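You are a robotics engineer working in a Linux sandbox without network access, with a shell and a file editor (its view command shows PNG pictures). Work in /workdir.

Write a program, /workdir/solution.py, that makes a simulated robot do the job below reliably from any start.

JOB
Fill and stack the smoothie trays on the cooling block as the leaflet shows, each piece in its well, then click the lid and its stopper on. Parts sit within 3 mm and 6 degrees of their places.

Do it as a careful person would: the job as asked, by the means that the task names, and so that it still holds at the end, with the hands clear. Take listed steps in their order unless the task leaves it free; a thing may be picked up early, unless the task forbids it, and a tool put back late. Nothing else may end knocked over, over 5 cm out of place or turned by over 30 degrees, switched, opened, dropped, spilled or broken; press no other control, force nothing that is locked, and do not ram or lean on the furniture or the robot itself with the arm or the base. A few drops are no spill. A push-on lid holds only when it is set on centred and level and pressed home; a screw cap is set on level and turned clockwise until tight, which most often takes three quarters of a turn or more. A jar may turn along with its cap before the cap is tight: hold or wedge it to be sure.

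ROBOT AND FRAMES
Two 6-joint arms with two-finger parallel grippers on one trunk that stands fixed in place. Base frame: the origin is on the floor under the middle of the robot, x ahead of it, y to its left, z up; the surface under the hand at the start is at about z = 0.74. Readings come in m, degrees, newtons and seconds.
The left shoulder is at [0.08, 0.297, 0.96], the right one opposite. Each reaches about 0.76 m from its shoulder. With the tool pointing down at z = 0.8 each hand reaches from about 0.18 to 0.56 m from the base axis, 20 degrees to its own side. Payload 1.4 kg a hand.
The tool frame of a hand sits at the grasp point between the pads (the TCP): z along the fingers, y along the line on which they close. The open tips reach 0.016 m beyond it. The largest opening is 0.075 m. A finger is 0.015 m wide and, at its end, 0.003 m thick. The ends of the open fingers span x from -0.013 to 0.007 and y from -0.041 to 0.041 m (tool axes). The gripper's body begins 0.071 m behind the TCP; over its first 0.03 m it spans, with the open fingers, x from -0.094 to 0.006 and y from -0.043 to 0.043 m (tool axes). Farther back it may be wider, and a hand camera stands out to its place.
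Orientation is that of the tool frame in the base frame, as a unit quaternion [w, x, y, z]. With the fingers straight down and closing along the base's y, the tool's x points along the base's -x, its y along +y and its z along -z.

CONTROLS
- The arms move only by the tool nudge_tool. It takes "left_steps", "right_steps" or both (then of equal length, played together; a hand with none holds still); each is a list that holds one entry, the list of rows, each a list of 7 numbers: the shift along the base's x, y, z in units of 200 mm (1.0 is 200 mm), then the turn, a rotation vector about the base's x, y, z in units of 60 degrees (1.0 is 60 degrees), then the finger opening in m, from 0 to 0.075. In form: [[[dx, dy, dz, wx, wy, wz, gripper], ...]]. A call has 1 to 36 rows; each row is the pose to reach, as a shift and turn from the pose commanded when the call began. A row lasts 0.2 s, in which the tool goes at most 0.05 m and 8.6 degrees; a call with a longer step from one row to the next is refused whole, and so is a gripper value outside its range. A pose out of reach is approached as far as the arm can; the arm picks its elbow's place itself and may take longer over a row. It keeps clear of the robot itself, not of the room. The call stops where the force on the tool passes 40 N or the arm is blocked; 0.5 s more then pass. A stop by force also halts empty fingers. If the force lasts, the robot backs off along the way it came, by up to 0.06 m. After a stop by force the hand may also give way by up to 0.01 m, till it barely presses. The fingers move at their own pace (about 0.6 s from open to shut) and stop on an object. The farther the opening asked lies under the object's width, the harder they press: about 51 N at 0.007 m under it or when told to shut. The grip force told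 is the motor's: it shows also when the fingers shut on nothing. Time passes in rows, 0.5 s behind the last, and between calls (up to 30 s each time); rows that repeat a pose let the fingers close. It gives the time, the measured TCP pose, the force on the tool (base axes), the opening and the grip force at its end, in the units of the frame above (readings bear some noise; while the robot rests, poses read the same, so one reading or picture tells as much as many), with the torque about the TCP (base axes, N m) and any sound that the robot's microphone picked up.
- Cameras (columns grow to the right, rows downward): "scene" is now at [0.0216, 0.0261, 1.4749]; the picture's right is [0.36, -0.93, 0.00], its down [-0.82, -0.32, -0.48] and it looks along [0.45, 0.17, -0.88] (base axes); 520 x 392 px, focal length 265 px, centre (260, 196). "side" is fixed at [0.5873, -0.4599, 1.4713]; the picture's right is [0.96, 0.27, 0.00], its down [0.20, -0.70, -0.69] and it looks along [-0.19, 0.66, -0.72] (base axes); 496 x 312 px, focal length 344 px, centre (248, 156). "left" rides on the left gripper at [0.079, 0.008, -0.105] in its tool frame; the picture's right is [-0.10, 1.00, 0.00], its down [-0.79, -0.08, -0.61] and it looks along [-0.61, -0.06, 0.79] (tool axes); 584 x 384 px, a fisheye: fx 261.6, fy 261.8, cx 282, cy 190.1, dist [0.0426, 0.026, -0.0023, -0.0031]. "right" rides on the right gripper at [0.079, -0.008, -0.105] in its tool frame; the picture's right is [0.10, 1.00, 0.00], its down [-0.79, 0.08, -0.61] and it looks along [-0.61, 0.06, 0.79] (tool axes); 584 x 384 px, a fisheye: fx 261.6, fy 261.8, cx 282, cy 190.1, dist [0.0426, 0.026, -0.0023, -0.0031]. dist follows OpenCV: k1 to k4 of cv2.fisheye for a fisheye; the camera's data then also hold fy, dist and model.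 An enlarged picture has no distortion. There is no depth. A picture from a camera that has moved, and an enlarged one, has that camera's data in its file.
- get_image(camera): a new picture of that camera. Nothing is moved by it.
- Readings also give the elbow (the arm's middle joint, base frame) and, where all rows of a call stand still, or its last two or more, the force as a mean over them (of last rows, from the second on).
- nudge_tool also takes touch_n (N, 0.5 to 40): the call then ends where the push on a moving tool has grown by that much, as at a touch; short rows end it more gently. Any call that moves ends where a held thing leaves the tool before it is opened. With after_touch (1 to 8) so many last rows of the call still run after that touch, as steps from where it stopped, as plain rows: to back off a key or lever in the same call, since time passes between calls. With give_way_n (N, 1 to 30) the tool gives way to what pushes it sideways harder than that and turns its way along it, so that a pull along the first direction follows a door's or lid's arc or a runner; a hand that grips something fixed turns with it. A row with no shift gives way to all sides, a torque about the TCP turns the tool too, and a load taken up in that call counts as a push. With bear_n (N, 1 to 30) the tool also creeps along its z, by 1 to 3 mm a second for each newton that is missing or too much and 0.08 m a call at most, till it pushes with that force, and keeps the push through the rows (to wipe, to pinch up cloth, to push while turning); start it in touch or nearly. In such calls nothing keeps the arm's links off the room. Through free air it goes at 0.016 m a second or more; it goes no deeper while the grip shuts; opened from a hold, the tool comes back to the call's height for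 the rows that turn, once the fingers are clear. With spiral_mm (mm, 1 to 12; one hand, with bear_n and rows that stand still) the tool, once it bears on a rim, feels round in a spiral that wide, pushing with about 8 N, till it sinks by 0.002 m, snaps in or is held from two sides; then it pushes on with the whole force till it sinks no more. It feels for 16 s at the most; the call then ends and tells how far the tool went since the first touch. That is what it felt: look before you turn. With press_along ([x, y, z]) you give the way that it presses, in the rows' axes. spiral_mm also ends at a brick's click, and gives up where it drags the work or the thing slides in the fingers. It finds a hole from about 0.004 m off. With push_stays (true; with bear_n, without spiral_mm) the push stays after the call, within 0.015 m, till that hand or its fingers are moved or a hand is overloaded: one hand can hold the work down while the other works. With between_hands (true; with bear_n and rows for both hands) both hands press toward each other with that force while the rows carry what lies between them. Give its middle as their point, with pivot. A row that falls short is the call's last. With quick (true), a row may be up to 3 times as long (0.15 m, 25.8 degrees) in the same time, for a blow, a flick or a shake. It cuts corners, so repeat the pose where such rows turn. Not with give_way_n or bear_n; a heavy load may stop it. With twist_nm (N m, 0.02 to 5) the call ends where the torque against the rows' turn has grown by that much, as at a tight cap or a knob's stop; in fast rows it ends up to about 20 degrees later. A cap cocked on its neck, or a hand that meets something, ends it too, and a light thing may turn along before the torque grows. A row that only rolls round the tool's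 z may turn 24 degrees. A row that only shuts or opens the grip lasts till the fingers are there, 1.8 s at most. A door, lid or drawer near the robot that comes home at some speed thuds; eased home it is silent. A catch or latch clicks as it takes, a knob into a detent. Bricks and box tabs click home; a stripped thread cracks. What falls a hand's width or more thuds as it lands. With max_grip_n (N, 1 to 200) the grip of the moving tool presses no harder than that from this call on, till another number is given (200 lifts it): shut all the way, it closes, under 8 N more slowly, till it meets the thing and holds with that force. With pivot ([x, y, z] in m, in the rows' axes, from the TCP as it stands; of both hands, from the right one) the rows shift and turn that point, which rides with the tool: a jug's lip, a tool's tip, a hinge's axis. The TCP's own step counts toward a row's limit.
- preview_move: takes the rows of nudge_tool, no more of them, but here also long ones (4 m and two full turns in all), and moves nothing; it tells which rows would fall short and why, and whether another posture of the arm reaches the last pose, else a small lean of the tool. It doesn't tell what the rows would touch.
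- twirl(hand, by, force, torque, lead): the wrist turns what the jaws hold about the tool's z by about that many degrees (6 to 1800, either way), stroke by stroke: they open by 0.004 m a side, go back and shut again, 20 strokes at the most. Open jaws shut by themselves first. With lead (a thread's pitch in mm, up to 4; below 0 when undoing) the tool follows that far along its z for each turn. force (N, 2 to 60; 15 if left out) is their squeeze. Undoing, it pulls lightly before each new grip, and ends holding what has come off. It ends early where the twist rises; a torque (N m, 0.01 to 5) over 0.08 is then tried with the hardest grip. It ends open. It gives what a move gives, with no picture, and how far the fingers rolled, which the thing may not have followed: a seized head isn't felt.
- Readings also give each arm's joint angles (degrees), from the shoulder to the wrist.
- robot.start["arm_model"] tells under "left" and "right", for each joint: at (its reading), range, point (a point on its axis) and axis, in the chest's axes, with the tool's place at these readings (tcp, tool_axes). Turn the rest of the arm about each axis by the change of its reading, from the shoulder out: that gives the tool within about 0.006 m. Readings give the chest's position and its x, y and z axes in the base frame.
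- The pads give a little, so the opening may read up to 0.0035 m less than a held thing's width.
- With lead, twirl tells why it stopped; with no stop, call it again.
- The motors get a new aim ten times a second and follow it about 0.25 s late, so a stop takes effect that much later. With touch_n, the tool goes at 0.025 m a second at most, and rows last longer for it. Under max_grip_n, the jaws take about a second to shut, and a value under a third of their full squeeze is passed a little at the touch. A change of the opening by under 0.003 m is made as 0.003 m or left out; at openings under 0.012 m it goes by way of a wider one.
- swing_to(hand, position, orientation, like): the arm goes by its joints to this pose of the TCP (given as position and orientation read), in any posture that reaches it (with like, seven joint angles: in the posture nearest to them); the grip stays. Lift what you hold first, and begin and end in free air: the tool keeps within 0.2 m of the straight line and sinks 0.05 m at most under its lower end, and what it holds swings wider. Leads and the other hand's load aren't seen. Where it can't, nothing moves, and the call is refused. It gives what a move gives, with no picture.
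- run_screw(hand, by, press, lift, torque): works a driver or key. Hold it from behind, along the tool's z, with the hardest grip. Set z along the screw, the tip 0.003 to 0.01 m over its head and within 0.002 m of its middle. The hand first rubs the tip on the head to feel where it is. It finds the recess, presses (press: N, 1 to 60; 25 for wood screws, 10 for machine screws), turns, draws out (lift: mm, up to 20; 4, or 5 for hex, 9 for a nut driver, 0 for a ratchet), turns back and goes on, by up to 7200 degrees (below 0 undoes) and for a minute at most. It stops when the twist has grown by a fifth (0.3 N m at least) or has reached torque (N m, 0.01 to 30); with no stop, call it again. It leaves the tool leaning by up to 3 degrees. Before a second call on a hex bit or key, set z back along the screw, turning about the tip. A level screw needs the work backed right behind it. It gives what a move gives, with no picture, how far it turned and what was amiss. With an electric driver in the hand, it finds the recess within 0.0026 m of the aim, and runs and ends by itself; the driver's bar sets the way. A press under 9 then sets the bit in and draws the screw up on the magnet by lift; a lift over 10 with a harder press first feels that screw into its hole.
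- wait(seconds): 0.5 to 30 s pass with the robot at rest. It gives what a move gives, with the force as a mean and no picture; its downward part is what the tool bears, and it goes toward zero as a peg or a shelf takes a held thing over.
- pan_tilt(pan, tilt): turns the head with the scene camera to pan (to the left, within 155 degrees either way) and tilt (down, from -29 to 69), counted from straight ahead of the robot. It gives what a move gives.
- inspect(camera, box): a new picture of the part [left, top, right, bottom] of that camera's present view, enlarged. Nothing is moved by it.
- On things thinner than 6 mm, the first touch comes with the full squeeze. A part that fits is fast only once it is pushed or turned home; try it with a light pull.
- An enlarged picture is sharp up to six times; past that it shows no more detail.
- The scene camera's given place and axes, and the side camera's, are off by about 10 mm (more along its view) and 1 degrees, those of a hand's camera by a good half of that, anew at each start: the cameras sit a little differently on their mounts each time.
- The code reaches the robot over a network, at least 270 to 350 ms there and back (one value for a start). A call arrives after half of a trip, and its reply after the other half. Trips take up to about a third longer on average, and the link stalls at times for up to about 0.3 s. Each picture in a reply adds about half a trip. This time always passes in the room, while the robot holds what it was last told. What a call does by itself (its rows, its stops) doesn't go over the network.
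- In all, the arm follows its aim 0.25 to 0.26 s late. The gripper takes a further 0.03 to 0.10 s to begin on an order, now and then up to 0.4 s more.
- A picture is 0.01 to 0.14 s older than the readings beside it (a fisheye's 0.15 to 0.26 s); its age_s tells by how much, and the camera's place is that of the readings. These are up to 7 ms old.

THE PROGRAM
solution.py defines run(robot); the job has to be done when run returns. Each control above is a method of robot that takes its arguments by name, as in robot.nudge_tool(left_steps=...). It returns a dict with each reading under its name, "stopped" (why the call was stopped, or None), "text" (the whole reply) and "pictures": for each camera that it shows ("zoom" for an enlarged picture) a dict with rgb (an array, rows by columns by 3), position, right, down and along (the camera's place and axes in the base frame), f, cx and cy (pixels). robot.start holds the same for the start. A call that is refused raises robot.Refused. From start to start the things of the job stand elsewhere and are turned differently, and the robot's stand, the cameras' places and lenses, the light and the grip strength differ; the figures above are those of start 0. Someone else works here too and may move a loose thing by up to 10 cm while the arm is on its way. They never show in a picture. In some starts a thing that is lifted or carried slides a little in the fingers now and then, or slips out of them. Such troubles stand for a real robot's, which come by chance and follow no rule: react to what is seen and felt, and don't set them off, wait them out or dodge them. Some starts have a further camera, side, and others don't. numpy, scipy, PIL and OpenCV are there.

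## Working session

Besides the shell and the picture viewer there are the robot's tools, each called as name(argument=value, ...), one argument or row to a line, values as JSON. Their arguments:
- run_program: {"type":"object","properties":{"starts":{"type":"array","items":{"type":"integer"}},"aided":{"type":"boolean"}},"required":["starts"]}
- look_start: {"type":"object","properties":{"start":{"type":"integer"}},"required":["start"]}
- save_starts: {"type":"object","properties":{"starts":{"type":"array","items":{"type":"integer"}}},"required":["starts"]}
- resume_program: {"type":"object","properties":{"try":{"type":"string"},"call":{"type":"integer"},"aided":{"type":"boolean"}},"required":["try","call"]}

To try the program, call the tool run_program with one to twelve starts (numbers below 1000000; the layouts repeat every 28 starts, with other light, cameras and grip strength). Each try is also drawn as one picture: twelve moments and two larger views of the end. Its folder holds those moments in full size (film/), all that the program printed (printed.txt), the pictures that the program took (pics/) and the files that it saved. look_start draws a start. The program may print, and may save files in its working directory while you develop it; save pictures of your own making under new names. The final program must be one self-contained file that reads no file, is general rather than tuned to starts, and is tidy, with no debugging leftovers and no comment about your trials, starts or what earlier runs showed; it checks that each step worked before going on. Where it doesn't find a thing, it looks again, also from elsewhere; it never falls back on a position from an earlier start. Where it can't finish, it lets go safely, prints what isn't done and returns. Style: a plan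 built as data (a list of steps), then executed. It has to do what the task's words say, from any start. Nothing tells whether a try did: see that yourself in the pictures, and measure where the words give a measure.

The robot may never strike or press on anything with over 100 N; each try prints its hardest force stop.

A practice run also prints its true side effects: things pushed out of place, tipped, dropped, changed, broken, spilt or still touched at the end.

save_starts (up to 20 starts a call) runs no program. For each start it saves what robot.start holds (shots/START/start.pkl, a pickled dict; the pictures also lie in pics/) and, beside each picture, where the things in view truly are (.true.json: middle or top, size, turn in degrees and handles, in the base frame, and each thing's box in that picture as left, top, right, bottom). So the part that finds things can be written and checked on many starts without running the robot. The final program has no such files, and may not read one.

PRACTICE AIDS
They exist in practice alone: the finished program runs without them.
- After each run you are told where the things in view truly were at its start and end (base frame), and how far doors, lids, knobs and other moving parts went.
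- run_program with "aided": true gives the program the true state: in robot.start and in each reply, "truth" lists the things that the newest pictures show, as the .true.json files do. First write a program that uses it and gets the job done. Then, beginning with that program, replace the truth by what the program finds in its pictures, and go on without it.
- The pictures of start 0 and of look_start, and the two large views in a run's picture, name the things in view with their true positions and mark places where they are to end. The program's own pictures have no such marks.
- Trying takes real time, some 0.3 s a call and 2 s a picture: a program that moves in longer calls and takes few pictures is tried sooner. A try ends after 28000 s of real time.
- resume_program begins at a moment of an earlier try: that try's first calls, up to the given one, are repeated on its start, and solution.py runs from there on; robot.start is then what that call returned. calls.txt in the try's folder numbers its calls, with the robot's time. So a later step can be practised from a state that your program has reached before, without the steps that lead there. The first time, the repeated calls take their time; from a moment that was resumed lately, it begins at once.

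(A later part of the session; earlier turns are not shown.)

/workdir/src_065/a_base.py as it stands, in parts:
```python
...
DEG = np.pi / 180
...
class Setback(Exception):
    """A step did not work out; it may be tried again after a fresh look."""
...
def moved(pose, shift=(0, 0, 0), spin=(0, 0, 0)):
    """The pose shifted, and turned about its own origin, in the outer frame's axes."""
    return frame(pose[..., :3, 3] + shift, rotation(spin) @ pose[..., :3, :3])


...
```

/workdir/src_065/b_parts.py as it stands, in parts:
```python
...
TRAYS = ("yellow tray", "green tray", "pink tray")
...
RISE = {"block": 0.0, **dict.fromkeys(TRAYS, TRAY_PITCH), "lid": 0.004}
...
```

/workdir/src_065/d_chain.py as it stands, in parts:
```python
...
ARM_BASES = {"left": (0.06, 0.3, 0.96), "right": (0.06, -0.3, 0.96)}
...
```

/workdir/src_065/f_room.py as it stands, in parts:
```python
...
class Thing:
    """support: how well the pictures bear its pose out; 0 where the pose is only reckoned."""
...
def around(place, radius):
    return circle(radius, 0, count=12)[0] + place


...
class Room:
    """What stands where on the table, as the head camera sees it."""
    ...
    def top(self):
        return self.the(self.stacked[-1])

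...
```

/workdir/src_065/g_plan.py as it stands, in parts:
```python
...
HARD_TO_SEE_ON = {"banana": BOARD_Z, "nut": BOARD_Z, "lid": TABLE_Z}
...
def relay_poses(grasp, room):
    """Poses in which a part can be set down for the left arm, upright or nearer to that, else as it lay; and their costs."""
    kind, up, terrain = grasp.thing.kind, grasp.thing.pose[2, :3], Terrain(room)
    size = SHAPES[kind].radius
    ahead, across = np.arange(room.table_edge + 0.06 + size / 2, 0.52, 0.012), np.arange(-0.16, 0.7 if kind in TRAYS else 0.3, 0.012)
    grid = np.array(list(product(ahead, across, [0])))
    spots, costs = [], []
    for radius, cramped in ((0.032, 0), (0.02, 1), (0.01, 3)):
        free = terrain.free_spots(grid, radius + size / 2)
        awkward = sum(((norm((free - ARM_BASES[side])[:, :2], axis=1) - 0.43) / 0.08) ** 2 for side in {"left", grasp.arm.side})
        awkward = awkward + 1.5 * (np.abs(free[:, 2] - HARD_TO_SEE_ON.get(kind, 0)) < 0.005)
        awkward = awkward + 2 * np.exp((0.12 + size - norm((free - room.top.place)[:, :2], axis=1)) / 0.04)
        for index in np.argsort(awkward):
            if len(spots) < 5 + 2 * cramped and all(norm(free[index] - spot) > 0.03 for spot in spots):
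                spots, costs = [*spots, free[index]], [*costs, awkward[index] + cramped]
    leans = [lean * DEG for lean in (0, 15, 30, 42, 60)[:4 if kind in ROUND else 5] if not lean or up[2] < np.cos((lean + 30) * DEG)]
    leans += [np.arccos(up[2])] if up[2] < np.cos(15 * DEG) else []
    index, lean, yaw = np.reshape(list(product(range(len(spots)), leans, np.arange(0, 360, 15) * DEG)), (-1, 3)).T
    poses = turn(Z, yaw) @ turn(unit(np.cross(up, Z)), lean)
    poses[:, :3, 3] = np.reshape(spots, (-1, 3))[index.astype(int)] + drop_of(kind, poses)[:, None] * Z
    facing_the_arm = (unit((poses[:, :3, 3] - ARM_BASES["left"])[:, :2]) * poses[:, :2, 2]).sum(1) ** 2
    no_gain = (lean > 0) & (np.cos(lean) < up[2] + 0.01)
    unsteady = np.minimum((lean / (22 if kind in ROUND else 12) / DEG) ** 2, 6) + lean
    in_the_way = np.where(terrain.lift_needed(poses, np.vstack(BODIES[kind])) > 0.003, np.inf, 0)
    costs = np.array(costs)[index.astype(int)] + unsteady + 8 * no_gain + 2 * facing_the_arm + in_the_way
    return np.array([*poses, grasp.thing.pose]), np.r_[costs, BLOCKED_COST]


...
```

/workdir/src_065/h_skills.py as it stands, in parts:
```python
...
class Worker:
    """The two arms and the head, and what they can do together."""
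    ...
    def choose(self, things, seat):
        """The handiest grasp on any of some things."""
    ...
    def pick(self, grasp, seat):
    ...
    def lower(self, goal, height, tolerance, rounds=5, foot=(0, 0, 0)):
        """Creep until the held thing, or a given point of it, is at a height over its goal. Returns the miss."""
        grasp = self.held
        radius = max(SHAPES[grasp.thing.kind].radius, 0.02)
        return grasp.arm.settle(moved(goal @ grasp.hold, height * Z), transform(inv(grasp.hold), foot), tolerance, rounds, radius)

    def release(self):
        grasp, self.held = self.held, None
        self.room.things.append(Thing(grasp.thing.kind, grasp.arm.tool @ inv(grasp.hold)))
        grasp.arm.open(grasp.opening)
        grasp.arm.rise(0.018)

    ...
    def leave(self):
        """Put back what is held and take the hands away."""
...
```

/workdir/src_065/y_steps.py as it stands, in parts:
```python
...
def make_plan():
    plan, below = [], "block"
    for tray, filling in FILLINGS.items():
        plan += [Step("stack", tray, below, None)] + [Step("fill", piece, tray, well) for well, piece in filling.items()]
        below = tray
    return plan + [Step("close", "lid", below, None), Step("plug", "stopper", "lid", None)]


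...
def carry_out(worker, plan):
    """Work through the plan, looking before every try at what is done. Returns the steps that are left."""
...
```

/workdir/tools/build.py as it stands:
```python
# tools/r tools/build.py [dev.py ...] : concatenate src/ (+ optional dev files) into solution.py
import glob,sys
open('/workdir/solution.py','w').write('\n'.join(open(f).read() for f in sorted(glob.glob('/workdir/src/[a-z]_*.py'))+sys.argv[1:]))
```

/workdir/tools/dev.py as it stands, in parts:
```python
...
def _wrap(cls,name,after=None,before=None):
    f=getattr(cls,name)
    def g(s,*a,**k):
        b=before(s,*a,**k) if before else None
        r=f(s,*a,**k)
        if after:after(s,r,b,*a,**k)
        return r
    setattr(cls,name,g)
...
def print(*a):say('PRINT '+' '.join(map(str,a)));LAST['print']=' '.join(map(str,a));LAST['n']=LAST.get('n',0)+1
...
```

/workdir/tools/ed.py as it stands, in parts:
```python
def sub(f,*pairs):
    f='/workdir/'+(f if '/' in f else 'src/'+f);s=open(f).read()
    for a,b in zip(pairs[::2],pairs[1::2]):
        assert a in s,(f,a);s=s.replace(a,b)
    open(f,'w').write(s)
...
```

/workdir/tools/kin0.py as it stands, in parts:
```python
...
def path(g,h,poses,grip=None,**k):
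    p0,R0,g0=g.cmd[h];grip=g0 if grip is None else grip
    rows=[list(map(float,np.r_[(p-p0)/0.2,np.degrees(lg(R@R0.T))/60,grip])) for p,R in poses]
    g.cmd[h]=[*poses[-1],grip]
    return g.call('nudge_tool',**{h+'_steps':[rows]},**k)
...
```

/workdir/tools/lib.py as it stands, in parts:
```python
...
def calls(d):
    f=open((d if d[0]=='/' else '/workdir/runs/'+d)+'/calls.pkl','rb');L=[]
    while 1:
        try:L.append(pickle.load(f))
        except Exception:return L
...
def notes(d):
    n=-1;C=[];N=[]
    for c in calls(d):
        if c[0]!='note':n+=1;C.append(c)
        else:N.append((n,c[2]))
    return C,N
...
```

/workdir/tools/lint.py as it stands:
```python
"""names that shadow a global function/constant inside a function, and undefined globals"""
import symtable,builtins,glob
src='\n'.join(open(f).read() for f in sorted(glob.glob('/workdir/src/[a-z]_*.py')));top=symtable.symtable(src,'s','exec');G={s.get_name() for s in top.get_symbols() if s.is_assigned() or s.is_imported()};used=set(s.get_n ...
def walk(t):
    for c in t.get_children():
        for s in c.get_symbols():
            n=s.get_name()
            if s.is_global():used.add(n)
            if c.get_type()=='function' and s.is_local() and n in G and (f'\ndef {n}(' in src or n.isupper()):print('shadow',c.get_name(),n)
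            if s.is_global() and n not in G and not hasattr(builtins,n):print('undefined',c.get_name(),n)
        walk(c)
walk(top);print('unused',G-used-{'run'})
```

View /workdir/runs/065_start405/film.png

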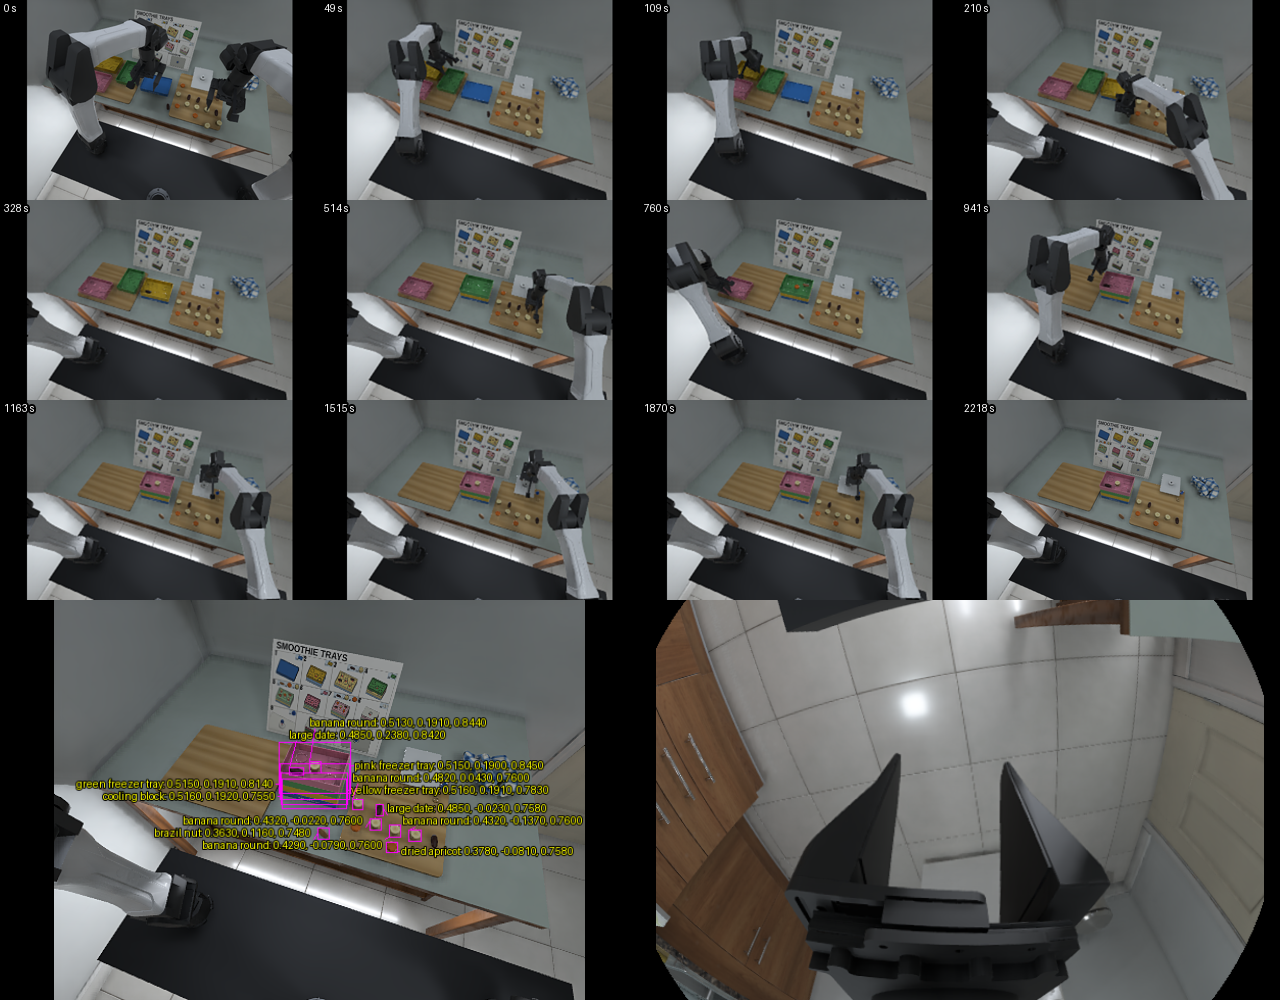

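```bash
cd /workdir; tools/r <<'E'
from t19 import *
d='065_start14009';C,N=notes(d)
for n,k in N:
    m=k.get('msg','')
    if 220<n<560 and m.startswith(('PRINT','===','choose','approach','carried','shut','check')):print(' ',n,m[:140])
for n in range(226,560):
    T=C[n][2].get('truth')
    if T and C[n][0]=='inspect' and C[n][1]['camera']=='scene':
        v=[(np.round(np.array(t['centre'])*1e3).tolist(),t['yaw'],t['tilt']) for t in T if 'nut' in t['name']]
        if v and v!=globals().get('pv'):print(n,v)
        pv=v or globals().get('pv')
E
```

```text
  226 === nut in the green tray (long 1)
  226 choose right nut at [486.0 -86.1 758.0] yaw 179 tilt 0.0 cost 5.7 w 0.02 lean 15 on None
  230 approach right nut at [485.9 -88.4 758.0] yaw -180 tilt 0.0 cost 5.7 w 0.02 lean 15 on None
  238 shut gap 19.3 force 5.5
  240 check_hold nut sup 0.75 d [1.0 0.2 0.1 -0.2 0.4 0.1]
  242 carried to [365.0 -28.0 758.0] yaw -135 tilt 0.0 lean 15
  243 check_hold nut sup 0.78 d [0.1 -0.1 0.0 -0.5 0.2 0.4]
  255 === nut in the green tray (long 1)
  255 choose right nut at [515.9 -139.0 758.0] yaw -151 tilt 0.0 cost 5.7 w 0.02 lean 15 on None
  259 approach right nut at [517.3 -141.6 758.3] yaw -147 tilt 0.1 cost 5.9 w 0.02 lean 15 on None
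  269 shut gap 19.3 force 5.2
  271 check_hold nut sup 0.83 d [1.2 0.0 0.1 -0.5 0.7 0.8]
  273 carried to [497.0 -112.0 758.0] yaw -150 tilt 0.0 lean 16
  274 check_hold nut sup 0.87 d [-0.0 0.1 -0.0 -0.2 -0.0 -0.0]
  284 === nut in the green tray (long 1)
  284 choose right nut at [496.5 -110.3 761.5] yaw -152 tilt 0.0 cost 17.6 w 0.02 lean 15 on None
  288 approach right nut at [499.7 -113.6 758.2] yaw -150 tilt 0.0 cost 15.8 w 0.02 lean 15 on None
  294 shut gap 19.3 force 6.0
  296 check_hold nut sup 0.81 d [1.0 0.1 0.1 -0.5 0.9 1.0]
  298 carried to [497.0 -112.0 758.0] yaw -150 tilt 0.0 lean 16
  299 check_hold nut sup 0.85 d [0.1 -0.0 0.0 -0.1 0.2 -0.0]
  309 === nut in the green tray (long 1)
  309 choose right nut at [495.8 -111.3 761.5] yaw -153 tilt 0.0 cost 20.6 w 0.04 lean 0 on None
  314 approach right nut at [498.8 -115.5 758.3] yaw -151 tilt 0.1 cost 16.7 w 0.04 lean 0 on None
  323 shut gap 39.9 force 3.1
  325 check_hold nut sup 0.74 d [-2.0 -0.0 0.2 0.1 -0.1 -0.4]
  328 carried to [497.0 -112.0 758.0] yaw 15 tilt 0.0 lean 0
  329 check_hold nut sup 0.74 d [-0.3 -0.0 0.4 -0.3 -0.9 0.0]
  340 === nut in the green tray (long 1)
  340 choose right nut at [496.0 -111.1 761.5] yaw -167 tilt 0.0 cost 22.5 w 0.04 lean 7 on None
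  344 approach right nut at [498.9 -114.4 758.4] yaw -166 tilt 0.1 cost 16.7 w 0.04 lean 7 on None
  349 shut gap 39.4 force 6.3
  351 check_hold nut sup 0.75 d [2.7 0.0 0.3 -0.1 -1.5 -0.2]
  354 carried to [497.0 -112.0 758.0] yaw 30 tilt 0.0 lean 9
  355 check_hold nut sup 0.79 d [0.0 -0.0 0.1 -0.1 -0.5 -0.0]
  366 === nut in the green tray (long 1)
  366 choose right nut at [496.3 -111.6 761.5] yaw -152 tilt 0.0 cost 25.1 w 0.02 lean 15 on None
  370 approach right nut at [499.2 -114.5 758.1] yaw -151 tilt 0.0 cost 17.2 w 0.02 lean 15 on None
  375 shut gap 19.2 force 6.8
  377 check_hold nut sup 0.82 d [1.6 0.0 0.2 -0.5 0.9 0.5]
  379 carried to [497.0 -112.0 758.0] yaw -150 tilt 0.0 lean 16
  380 check_hold nut sup 0.86 d [0.0 0.0 -0.0 -0.5 0.0 0.1]
  391 === nut in the green tray (long 1)
  391 choose right nut at [494.7 -110.1 761.5] yaw -153 tilt 0.0 cost 27.5 w 0.04 lean 15 on None
  395 approach right nut at [497.3 -113.1 757.8] yaw -151 tilt 0.0 cost 17.6 w 0.04 lean 15 on None
  404 shut gap 39.4 force 7.3
  406 check_hold nut sup 0.62 d [1.4 0.1 0.4 0.3 2.7 -0.4]
  408 carried to [497.0 -112.0 758.0] yaw -75 tilt 0.0 lean 18
  409 check_hold nut sup 0.82 d [0.0 -0.0 0.1 -0.1 5.7 0.1]
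  419 === nut in the green tray (long 1)
  419 choose right nut at [495.1 -110.9 761.5] yaw 106 tilt 0.0 cost 29.1 w 0.02 lean 23 on None
  423 approach right nut at [497.2 -112.5 757.6] yaw 105 tilt 0.0 cost 17.1 w 0.02 lean 22 on None
  428 shut gap 19.3 force 4.7
  430 check_hold nut sup 0.75 d [-0.2 0.1 -0.1 -0.4 0.3 -0.4]
  432 carried to [365.0 176.0 748.0] yaw 60 tilt 0.0 lean 23
  433 check_hold nut sup 0.86 d [0.1 0.0 0.0 -0.2 0.2 0.1]
  445 === nut in the green tray (long 1)
  445 choose left nut at [364.5 -27.4 758.0] yaw -137 tilt 0.0 cost 7.4 w 0.02 lean 8 on 5.4
  449 approach left nut at [366.4 -25.2 758.5] yaw -136 tilt 0.1 cost 7.5 w 0.02 lean 8 on 5.4
  457 shut gap 19.2 force 4.0
  459 check_hold nut sup 0.72 d [3.0 0.0 0.3 0.7 -0.1 0.2]
  460 carried to [574.5 188.4 812.1] yaw -98 tilt 0.1 lean 7
  462 check_hold nut sup 0.93 d [0.1 -0.0 0.0 0.5 -0.1 -0.2]
  467 check_hold nut sup 0.90 d [-0.1 0.1 0.0 0.4 0.2 0.0]
  467 PRINT nut in the green tray (long 1): the nut can't be put down as it is held
  470 === nut in the green tray (long 1)
  472 carried to [401.0 296.0 748.0] yaw -120 tilt 0.0 lean 6
  473 check_hold nut sup 0.94 d [0.0 -0.1 0.1 0.1 0.0 0.2]
  485 === nut in the green tray (long 1)
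  485 choose left nut at [399.7 295.2 748.0] yaw 57 tilt 0.0 cost 7.6 w 0.02 lean 8 on 5.8
  489 approach left nut at [399.5 297.2 747.8] yaw 58 tilt 0.1 cost 7.7 w 0.02 lean 8 on 5.8
  494 shut gap 19.1 force 6.8
  496 check_hold nut sup 0.92 d [1.7 -0.0 0.2 -0.0 1.1 0.3]
  497 carried to [574.5 188.4 812.1] yaw 82 tilt 0.1 lean 8
  499 check_hold nut sup 0.95 d [0.2 0.0 0.0 -0.2 -0.0 -0.2]
  504 check_hold nut sup 0.90 d [-0.1 -0.0 0.0 0.1 0.3 0.1]
  510 check_hold nut sup 0.84 d [-0.0 -0.0 0.0 0.0 -0.1 -0.1]
  524 === nut in the green tray (long 1)
  524 choose left nut at [572.2 189.6 812.0] yaw -96 tilt 0.1 cost 11.0 w 0.02 lean 8 on 6.3
  527 approach left nut at [576.3 194.2 812.7] yaw -97 tilt 0.1 cost 12.5 w 0.02 lean 8 on 6.3
  536 shut gap 18.3 force 7.0
  538 check_hold nut sup 0.64 d [3.9 -0.6 0.5 -0.5 7.4 0.6]
  539 carried to [574.6 188.5 812.1] yaw -98 tilt 0.1 lean 11
  541 check_hold nut sup 0.91 d [1.5 0.0 0.1 -1.1 -6.0 -0.6]
  545 check_hold nut sup 0.85 d [-0.1 -0.1 0.1 -1.5 0.0 0.1]
  551 check_hold nut sup 0.77 d [-0.1 0.0 0.1 -1.5 -0.0 0.0]
226 [([516.0, -141.0, 758.0], -146.0, 0), ([486.0, -88.0, 758.0], 1.0, 0)]
251 [([516.0, -141.0, 758.0], -146.0, 0), ([365.0, -30.0, 758.0], 45.0, 0)]
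280 [([499.0, -113.0, 758.0], -150.0, 0), ([365.0, -30.0, 758.0], 45.0, 0)]
305 [([498.0, -114.0, 758.0], -150.0, 0), ([365.0, -30.0, 758.0], 45.0, 0)]
336 [([498.0, -114.0, 758.0], 14.0, 0), ([365.0, -30.0, 758.0], 45.0, 0)]
362 [([498.0, -114.0, 758.0], -150.0, 0), ([365.0, -30.0, 758.0], 45.0, 0)]
387 [([497.0, -113.0, 758.0], -150.0, 0), ([365.0, -30.0, 758.0], 45.0, 0)]
415 [([498.0, -114.0, 758.0], -75.0, 0), ([365.0, -30.0, 758.0], 45.0, 0)]
441 [([364.0, 175.0, 748.0], -120.0, 0), ([365.0, -30.0, 758.0], 45.0, 0)]
470 [([364.0, 175.0, 748.0], -120.0, 0), ([408.0, 507.0, 860.0], 125.0, 6)]
479 [([364.0, 175.0, 748.0], -120.0, 0), ([400.0, 293.0, 748.0], 58.0, 0)]
518 [([364.0, 175.0, 748.0], -120.0, 0), ([572.0, 188.0, 811.0], 83.0, 0)]
555 [([364.0, 175.0, 748.0], -120.0, 0), ([575.0, 187.0, 811.0], 83.0, 0)]
```

```bash
cd /workdir; tools/r <<'E'
from t19 import *
import glob,os,re
rows=[]
for p in sorted(glob.glob('runs/05[5-8]_*')):
    d=os.path.basename(p)
    if not os.path.exists(p+'/calls.pkl'):continue
    try:C,N=notes(d)
    except Exception as e:print(d,e);continue
    M=[(n,k) for n,k in N if k.get('msg','').startswith(('choose','approach','carried','==='))]
    for i,(n,k) in enumerate(M):
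        if k['msg'].startswith('carried') and k['state']['held'][-1] is None:
            g=k['goal'][:3,3];kind=k['state']['held'][1];side=k['state']['held'][0]
            nxt=next((m['msg'] for _,m in M[i+1:] if m['msg'].startswith('approach')),'')
            rows.append((norm((g-ARM_BASES['left'])[:2]),kind,side,nxt,d,n))
rows.sort()
print(len(rows),np.percentile([r[0] for r in rows],[0,10,50,90,100]).round(3))
for r in rows[-14:]:print(round(r[0],3),r[1],r[2],r[3][9:],r[4],r[5])
E
```

```text
165 [0.33 0.41 0.45 0.62 0.72]
0.706 lid right right lid at [656.7 -78.4 758.2] yaw 2 tilt 0.5 cost 20.7 w 0.038 lean 37 on None 056_start461 321
0.707 lid right right lid at [658.8 -78.4 757.3] yaw 2 tilt 0.4 cost 22.6 w 0.038 lean 37 on None 056_start461 366
0.708 lid right right lid at [658.5 -79.6 757.9] yaw 2 tilt 0.2 cost 23.4 w 0.038 lean 38 on None 056_start461 393
0.709 lid right right lid at [663.1 -78.7 757.7] yaw 2 tilt 0.4 cost 25.1 w 0.038 lean 37 on None 056_start461 422
0.711 lid right right lid at [665.5 -79.3 758.1] yaw 2 tilt 0.5 cost 30.7 w 0.038 lean 37 on None 056_start461 612
0.712 lid right right lid at [663.6 -80.3 757.5] yaw 2 tilt 0.2 cost 25.5 w 0.038 lean 38 on None 056_start461 453
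0.713 lid right right lid at [665.3 -79.9 757.1] yaw 2 tilt 0.5 cost 27.5 w 0.038 lean 37 on None 056_start461 484
0.714 lid right right lid at [665.5 -81.9 757.9] yaw 2 tilt 0.4 cost 28.9 w 0.038 lean 37 on None 056_start461 545
0.714 lid right right lid at [664.7 -80.7 757.8] yaw 2 tilt 0.2 cost 31.1 w 0.038 lean 38 on None 056_start461 644
0.715 lid right right lid at [664.6 -82.6 757.5] yaw 2 tilt 0.1 cost 31.4 w 0.038 lean 52 on None 056_start461 670
0.715 lid right right lid at [663.3 -81.2 757.4] yaw 2 tilt 0.2 cost 27.1 w 0.038 lean 38 on None 056_start461 514
0.716 lid right right lid at [671.4 -79.7 758.8] yaw 1 tilt 0.4 cost 33.0 w 0.038 lean 38 on None 056_start461 698
0.716 lid right right lid at [663.3 -78.9 758.8] yaw 2 tilt 0.3 cost 28.8 w 0.038 lean 38 on None 056_start461 573
0.72 lid right  056_start461 730
```

```bash
cd /workdir; tools/r <<'E'
from t19 import *
import glob,os,re
rows=[]
for p in sorted(glob.glob('runs/05[5-8]_*')):
    d=os.path.basename(p)
    if not os.path.exists(p+'/calls.pkl') or '461' in d:continue
    C,N=notes(d)
    M=[(n,k) for n,k in N if k.get('msg','').startswith(('choose','approach','carried','==='))]
    for i,(n,k) in enumerate(M):
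        if k['msg'].startswith('carried') and k['state']['held'][-1] is None:
            g=k['goal'][:3,3];kind=k['state']['held'][1];side=k['state']['held'][0]
            nxt=next((m['msg'] for _,m in M[i+1:] if m['msg'].startswith('approach')),'')
            rows.append((norm((g-ARM_BASES['left'])[:2]),kind,side,nxt,d,n))
rows.sort()
print(len(rows),np.percentile([r[0] for r in rows],[0,10,50,90,100]).round(3))
for r in rows[-16:]:print(round(r[0],3),r[1],r[2],r[3][9:],r[4],r[5])
E
```

```text
150 [0.33 0.4  0.45 0.53 0.62]
0.528 lid right left lid at [374.3 -123.3 756.1] yaw 105 tilt 0.3 cost 2.9 w 0.038 lean 15 on 1.1 058_start547 922
0.529 stopper right left stopper at [457.5 -49.1 755.7] yaw 171 tilt 0.0 cost 2.5 w 0.014 lean 15 on 0.7 056_start465 281
0.537 lid right left lid at [421.0 -100.7 757.7] yaw 105 tilt 0.4 cost 3.4 w 0.038 lean 23 on 2.0 057_start480 1082
0.539 banana right left banana at [427.8 -101.1 759.8] yaw 168 tilt 0.3 cost 2.8 w 0.0302 lean 22 on 1.0 058_start543 978
0.539 nut right left nut at [421.5 -103.9 758.5] yaw 114 tilt 0.1 cost 3.1 w 0.02 lean 23 on 1.5 058_start543 535
0.539 nut right left nut at [425.4 -99.7 758.2] yaw 104 tilt 0.1 cost 3.9 w 0.02 lean 23 on 2.1 058_start543 461
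0.54 date right left date at [429.5 -99.2 758.4] yaw -151 tilt 0.1 cost 6.1 w 0.0199 lean 8 on 2.5 058_start543 909
0.54 date right left date at [429.6 -98.3 759.7] yaw -150 tilt 10.0 cost 2.6 w 0.0199 lean 10 on 0.8 058_start543 844
0.552 date right left date at [371.9 -24.3 758.5] yaw -150 tilt 0.0 cost 6.3 w 0.0199 lean 8 on 4.2 058_start541 193
0.552 lid right left lid at [426.5 -112.7 756.0] yaw 105 tilt 0.3 cost 3.8 w 0.038 lean 23 on 2.2 057_start475 970
0.555 lid right left lid at [469.8 -77.5 758.9] yaw 90 tilt 0.2 cost 4.4 w 0.038 lean 23 on 1.8 058_start543 1107
0.566 stopper right right stopper at [471.7 -88.5 758.6] yaw -158 tilt 42.4 cost 4.0 w 0.014 lean 20 on 2.0 056_start464 291
0.605 lid right left lid at [536.2 -73.8 757.4] yaw 90 tilt 0.2 cost 10.4 w 0.038 lean 30 on 4.0 056_start471 296
0.618 lid right right lid at [507.3 -123.4 757.1] yaw 45 tilt 0.2 cost 7.4 w 0.038 lean 30 on 5.5 056_start472 253
0.62 lid right right lid at [539.5 -94.1 758.3] yaw 90 tilt 0.6 cost 7.0 w 0.038 lean 30 on 5.3 056_start466 195
0.62 lid right right lid at [539.5 -94.1 758.3] yaw 90 tilt 0.6 cost 7.0 w 0.038 lean 30 on 5.3 056_start466 207
```

```bash
cd /workdir; tools/r <<'E'
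from ed import *
sub('g_plan.py',"""        awkward = awkward + 1.5 * (np.abs(free[:, 2] - HARD_TO_SEE_ON.get(kind, 0)) < 0.005)
""","""        awkward = awkward + ((norm((free - ARM_BASES["left"])[:, :2], axis=1) - 0.55).clip(0) / 0.025) ** 2
        awkward = awkward + 1.5 * (np.abs(free[:, 2] - HARD_TO_SEE_ON.get(kind, 0)) < 0.005)
""")
E
cat > tools/x22.py <<'E'

# practice harness: set a stacked tray askew on the rim below, and hide that for a while, to exercise the recovery
_K={'n':0,'hide':False}
_askew=Room.askew
Room.askew=property(lambda s:not _K['hide'] and _askew.fget(s))
def _knock(w,plan,todo):
    room=w.room
    R=_K.setdefault('rng',np.random.default_rng(int(w.robot.start['pictures']['scene']['rgb'].sum())))
    which=_K.setdefault('which',TRAYS[[0,0,1,2][R.integers(4)]])
    if _K['hide'] and room.stacked[-1]=='pink tray' and todo[0].well=='middle' and not w.held:
        _K['hide']=False;raise Setback('UNHIDDEN')
    if _K['n'] or w.held or room.stacked[-1]!=which or todo[0].well!='middle':return
    _K['n']=1;top=room.top;pose=top.pose.copy()
    w.draw_clear=lambda:0
    g=w.choose([top],pose);room.stacked.pop();room.things.append(Thing(room.stacked[-1],moved(pose,-RISE[which]*Z)))
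    w.pick(g,pose);del w.draw_clear
    goal=moved(pose,around(0,.007)[R.integers(12)]+.005*Z,Z*5*DEG*R.choice([-1,1]))
    w.lower(goal,.008,.002,3);w.lower(goal,0,.002,3);w.release()
    room.things=[t for t in room.things if t.kind!=room.stacked[-1]];room.stacked.append(which)
    _K['hide']=which!='pink tray'
    raise Setback(f'SET ASKEW {which}')
_wrap(Worker,'attempt',before=_knock)

def experiment(robot):
    w=Worker(robot);left=carry_out(w,[s for s in make_plan() if s.well in (None,'long 1','middle') and s.action not in ('close','plug')]);w.leave();print('left',len(left),'askew',w.room.askew)
E
tools/r tools/lint.py; tools/r tools/build.py tools/rec.py tools/dev.py tools/x22.py
```

```text
undefined top self
unused {'SIDE'}
```

run_program(
  starts=[14009,402,403,404],
  aided=true,
)

```text
start 14009: the program ran to its end; ended at 1227 s after 635 calls; force stops 0; side effects: none; picture: runs/066_start14009/film.png
truly, at the start (base frame, m): cooling block middle [0.553, 0.241, 0.755], turned -97.0 degrees; yellow freezer tray middle [0.575, 0.62, 0.768], turned -90.0 degrees; banana round middle [0.432, -0.087, 0.76], turned 10.0 degrees; banana round middle [0.429, -0.029, 0.76], turned 13.0 degrees; banana round middle [0.384, 0.131, 0.75], turned -9.0 degrees; large date middle [0.484, -0.03, 0.758], turned -8.0 degrees; large date middle [0.485, 0.027, 0.758], turned 0.0 degrees; green freezer tray middle [0.54, 0.432, 0.768], turned 0.0 degrees; banana round middle [0.432, 0.082, 0.76], turned 11.0 degrees; dried apricot middle [0.409, 0.02, 0.758], turned 174.0 degrees; banana round middle [0.336, -0.143, 0.76], turned -4.0 degrees; brazil nut middle [0.516, -0.141, 0.758], turned -146.0 degrees; brazil nut middle [0.486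, -0.088, 0.758], turned 1.0 degrees; pink freezer tray middle [0.415, 0.62, 0.768], turned -90.0 degrees; dried apricot middle [0.345, 0.03, 0.758], turned -142.0 degrees; banana round middle [0.376, -0.084, 0.76], turned -11.0 degrees
truly, at the end (base frame, m): cooling block middle [0.553, 0.241, 0.755], turned -98.0 degrees; yellow freezer tray middle [0.552, 0.241, 0.783], turned -98.0 degrees; banana round middle [0.432, -0.087, 0.76], turned 10.0 degrees; banana round middle [0.429, -0.029, 0.76], turned 13.0 degrees; banana round middle [0.553, 0.24, 0.782], turned 72.0 degrees; large date middle [0.53, 0.294, 0.842], turned -98.0 degrees; large date middle [0.485, 0.027, 0.758], turned 0.0 degrees; green freezer tray middle [0.552, 0.241, 0.814], turned -98.0 degrees; banana round middle [0.432, 0.082, 0.76], turned 11.0 degrees; dried apricot middle [0.409, 0.02, 0.758], turned 174.0 degrees; banana round middle [0.551, 0.241, 0.844], turned 82.0 degrees; brazil nut middle [0.571, 0.188, 0.811], turned -96.0 degrees; brazil nut middle [0.366, -0.03, 0.758], turned 45.0 degrees; pink freezer tray middle [0.551, 0.241, 0.845], turned -98.0 degrees; dried apricot middle [0.345, 0.03, 0.758], turned -142.0 degrees; banana round middle [0.376, -0.084, 0.76], turned -11.0 degrees
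cpu 47 prints 2 left 0 askew False

start 402: the program ran to its end; ended at 1830 s after 987 calls; force stops 0; side effects: none; picture: runs/066_start402/film.png
truly, at the start (base frame, m): cooling block middle [0.432, 0.194, 0.755], turned -6.0 degrees; yellow freezer tray middle [0.469, 0.563, 0.768], turned -91.0 degrees; banana round middle [0.211, -0.183, 0.755], turned -103.0 degrees; banana round middle [0.329, -0.078, 0.76], turned 13.0 degrees; banana round middle [0.332, -0.021, 0.76], turned 11.0 degrees; large date middle [0.446, -0.19, 0.758], turned 173.0 degrees; large date middle [0.385, -0.023, 0.758], turned 0.0 degrees; green freezer tray middle [0.43, 0.376, 0.768], turned -1.0 degrees; banana round middle [0.332, 0.032, 0.76], turned 11.0 degrees; dried apricot middle [0.277, -0.081, 0.758], turned -10.0 degrees; banana round middle [0.306, -0.193, 0.76], turned -130.0 degrees; brazil nut middle [0.225, -0.125, 0.748], turned -88.0 degrees; brazil nut middle [0.387, -0.17, 0.758], turned 173.0 degrees; pink freezer tray middle [0.263, 0.449, 0.768], turned -92.0 degrees; dried apricot middle [0.274, -0.024, 0.758], turned -18.0 degrees; banana round middle [0.386, -0.072, 0.76], turned 48.0 degrees
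truly, at the end (base frame, m): cooling block middle [0.432, 0.195, 0.755], turned -6.0 degrees; yellow freezer tray middle [0.432, 0.195, 0.783], turned 174.0 degrees; banana round middle [0.369, 0.027, 0.765], turned -161.0 degrees; banana round middle [0.329, -0.078, 0.76], turned 13.0 degrees; banana round middle [0.332, -0.021, 0.76], turned 11.0 degrees; large date middle [0.486, 0.218, 0.842], turned -6.0 degrees; large date middle [0.385, -0.023, 0.758], turned 0.0 degrees; green freezer tray middle [0.433, 0.195, 0.814], turned -6.0 degrees; banana round middle [0.433, 0.195, 0.782], turned 90.0 degrees; dried apricot middle [0.277, -0.081, 0.758], turned -10.0 degrees; banana round middle [0.306, -0.193, 0.76], turned -130.0 degrees; brazil nut middle [0.485, 0.219, 0.811], turned -7.0 degrees; brazil nut middle [0.277, -0.139, 0.758], turned -45.0 degrees; pink freezer tray middle [0.433, 0.195, 0.845], turned 174.0 degrees; dried apricot middle [0.274, -0.024, 0.758], turned -18.0 degrees; banana round middle [0.433, 0.195, 0.844], turned 81.0 degrees
cpu 81 prints 3 left 0 askew False

start 403: the program ran to its end; ended at 1216 s after 637 calls; force stops 0; side effects: none; picture: runs/066_start403/film.png
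truly, at the start (base frame, m): cooling block middle [0.488, 0.183, 0.755], turned 99.0 degrees; yellow freezer tray middle [0.623, 0.566, 0.768], turned -90.0 degrees; banana round middle [0.482, -0.136, 0.76], turned 10.0 degrees; banana round middle [0.479, -0.078, 0.76], turned 13.0 degrees; banana round middle [0.595, -0.167, 0.76], turned 177.0 degrees; large date middle [0.534, -0.08, 0.758], turned -8.0 degrees; large date middle [0.535, -0.023, 0.758], turned 0.0 degrees; green freezer tray middle [0.484, 0.385, 0.768], turned 1.0 degrees; banana round middle [0.482, 0.032, 0.76], turned 11.0 degrees; dried apricot middle [0.48, -0.024, 0.758], turned -170.0 degrees; banana round middle [0.372, -0.154, 0.755], turned 91.0 degrees; brazil nut middle [0.698, -0.223, 0.758], turned 62.0 degrees; brazil nut middle [0.432, -0.188, 0.758], turned 100.0 degrees; pink freezer tray middle [0.463, 0.566, 0.768], turned -90.0 degrees; dried apricot middle [0.424, -0.024, 0.758], turned -18.0 degrees; banana round middle [0.426, -0.134, 0.76], turned -11.0 degrees
truly, at the end (base frame, m): cooling block middle [0.488, 0.183, 0.755], turned 99.0 degrees; yellow freezer tray middle [0.487, 0.184, 0.783], turned -81.0 degrees; banana round middle [0.482, -0.136, 0.76], turned 10.0 degrees; banana round middle [0.479, -0.078, 0.76], turned 14.0 degrees; banana round middle [0.595, -0.167, 0.76], turned 177.0 degrees; large date middle [0.45, 0.227, 0.842], turned -83.0 degrees; large date middle [0.535, -0.023, 0.758], turned 0.0 degrees; green freezer tray middle [0.486, 0.184, 0.814], turned -81.0 degrees; banana round middle [0.483, 0.032, 0.76], turned 11.0 degrees; dried apricot middle [0.48, -0.024, 0.758], turned -170.0 degrees; banana round middle [0.485,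 0.183, 0.844], turned 3.0 degrees; brazil nut middle [0.698, -0.223, 0.758], turned 62.0 degrees; brazil nut middle [0.522, 0.141, 0.811], turned 99.0 degrees; pink freezer tray middle [0.486, 0.183, 0.845], turned -81.0 degrees; dried apricot middle [0.424, -0.024, 0.758], turned -18.0 degrees; banana round middle [0.488, 0.184, 0.782], turned 42.0 degrees
cpu 53 prints 3 left 0 askew False

start 404: the program ran to its end; ended at 1256 s after 652 calls; force stops 0; side effects: none; picture: runs/066_start404/film.png
truly, at the start (base frame, m): cooling block middle [0.331, 0.264, 0.755], turned 177.0 degrees; yellow freezer tray middle [0.464, 0.644, 0.768], turned -92.0 degrees; banana round middle [0.332, -0.037, 0.76], turned 10.0 degrees; banana round middle [0.272, -0.092, 0.76], turned 165.0 degrees; banana round middle [0.332, 0.078, 0.76], turned 11.0 degrees; large date middle [0.384, 0.02, 0.758], turned -8.0 degrees; large date middle [0.39, 0.086, 0.758], turned 129.0 degrees; green freezer tray middle [0.403, 0.443, 0.768], turned -9.0 degrees; banana round middle [0.332, 0.132, 0.76], turned 11.0 degrees; dried apricot middle [0.277, 0.019, 0.758], turned -10.0 degrees; banana round middle [0.221, -0.005, 0.755], turned 133.0 degrees; brazil nut middle [0.569, -0.129, 0.749], turned 56.0 degrees; brazil nut middle [0.386, -0.038, 0.758], turned 1.0 degrees; pink freezer tray middle [0.304, 0.648, 0.768], turned -92.0 degrees; dried apricot middle [0.274, 0.076, 0.758], turned -18.0 degrees; banana round middle [0.276, -0.034, 0.76], turned -11.0 degrees
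truly, at the end (base frame, m): cooling block middle [0.331, 0.264, 0.755], turned 177.0 degrees; yellow freezer tray middle [0.332, 0.264, 0.783], turned 177.0 degrees; banana round middle [0.338, -0.088, 0.76], turned 8.0 degrees; banana round middle [0.331, 0.264, 0.782], turned -141.0 degrees; banana round middle [0.332, 0.078, 0.76], turned 11.0 degrees; large date middle [0.384, 0.02, 0.758], turned -8.0 degrees; large date middle [0.383, 0.289, 0.78], turned 177.0 degrees; green freezer tray middle [0.332, 0.264, 0.814], turned -3.0 degrees; banana round middle [0.333, 0.132, 0.76], turned 11.0 degrees; dried apricot middle [0.277, 0.019, 0.758], turned -10.0 degrees; banana round middle [0.386, -0.035, 0.76], turned 62.0 degrees; brazil nut middle [0.569, -0.129, 0.749], turned 56.0 degrees; brazil nut middle [0.385, 0.289, 0.811], turned -4.0 degrees; pink freezer tray middle [0.333, 0.265, 0.845], turned 177.0 degrees; dried apricot middle [0.274, 0.076, 0.758], turned -18.0 degrees; banana round middle [0.332, 0.265, 0.844], turned 95.0 degrees
cpu 43 prints 4 left 0 askew False
```

```bash
cd /workdir; tools/r <<'E'
from t19 import *
for s in (14009,402,403,404):
    d=f'066_start{s}';C,N=notes(d);print(d);out=[]
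    for n,k in N:
        m=k.get('msg','')
        if m.startswith('PRINT'):print('  ',*out);out=[];print(' ',n,m[:110])
        elif m.startswith('==='):out.append(f"{n}:{m.split()[1][:3]}/{m.split()[4][0]}")
        elif m.startswith('carried') and 'tray' in k['state']['held'][1] and k['state']['held'][-1] is None:out.append('DOWN'+m[10:32])
E
```

```text
066_start14009
   65:yel/t 112:dat/y 150:ban/y 188:gre/t 231:nut/g 261:nut/g 291:nut/g 330:apr/g 367:apr/g 399:pin/t 442:dat/p 474:dat/p
  537 PRINT banana in the pink tray (middle): SET ASKEW pink tray
   545:pin/t 588:ban/p
  635 PRINT left 0 askew False
066_start402
   65:yel/t 108:dat/y
  159 PRINT banana in the yellow tray (middle): SET ASKEW yellow tray
   168:ban/y 203:gre/t 247:nut/g 274:nut/g 311:apr/g 348:apr/g 387:apr/g 423:pin/t 464:dat/p 491:dat/p
  530 PRINT banana in the pink tray (middle): UNHIDDEN
   536:pin/t DOWN [379.5 584.0 786.0] y 564:gre/t DOWN [463.5 404.0 786.0] y 596:yel/t 640:gre/t 685:nut/g 720:nut/g 757:nut/g 794:nut/g 826:nut/g 863:pin/t 902:ban/p 945:ban/p
  987 PRINT left 0 askew False
066_start403
   69:yel/t 115:dat/y 151:ban/y 187:gre/t 232:nut/g 263:nut/g 300:apr/g 335:pin/t 377:dat/p 404:dat/p
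  460 PRINT banana in the pink tray (middle): SET ASKEW pink tray
   467:pin/t 515:ban/p
  553 PRINT banana in the pink tray (middle): the fingers did not close on the banana
   561:ban/p 600:ban/p
  637 PRINT left 0 askew False
066_start404
   61:yel/t 106:dat/y 143:ban/y 183:gre/t 223:nut/g
  275 PRINT apricot in the green tray (middle): SET ASKEW green tray
   282:apr/g 319:pin/t 362:dat/p
  374 PRINT date in the pink tray (long 1): the date can't be put down as it is held
   377:dat/p 390:dat/p
  422 PRINT banana in the pink tray (middle): UNHIDDEN
   426:pin/t DOWN [328.5 644.0 786.0] y 454:gre/t 499:nut/g 532:pin/t 575:ban/p 611:ban/p
  652 PRINT left 0 askew False
```

```bash
cd /workdir; rm -rf src_065; cp -r src src_067; tools/r tools/lint.py; tools/r tools/build.py; cp solution.py solution_067.py; wc solution.py; python3 -c "print([1400*j+(j-1) for j in range(13,37)], [(1400*j+(j-1))%28 for j in range(13,37)])"; grep -n "say(\|Rec\b\|truth\|open(" solution.py | head
```

```text
undefined top self
unused {'SIDE'}
  2166  13380 113289 solution.py
[18212, 19613, 21014, 22415, 23816, 25217, 26618, 28019, 29420, 30821, 32222, 33623, 35024, 36425, 37826, 39227, 40628, 42029, 43430, 44831, 46232, 47633, 49034, 50435] [12, 13, 14, 15, 16, 17, 18, 19, 20, 21, 22, 23, 24, 25, 26, 27, 0, 1, 2, 3, 4, 5, 6, 7]
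905:    def open(self, opening):
1853:            arm.open(grasp.opening)
1903:        grasp.arm.open(grasp.opening)
2030:                arm.open(arm.shut_from)
```

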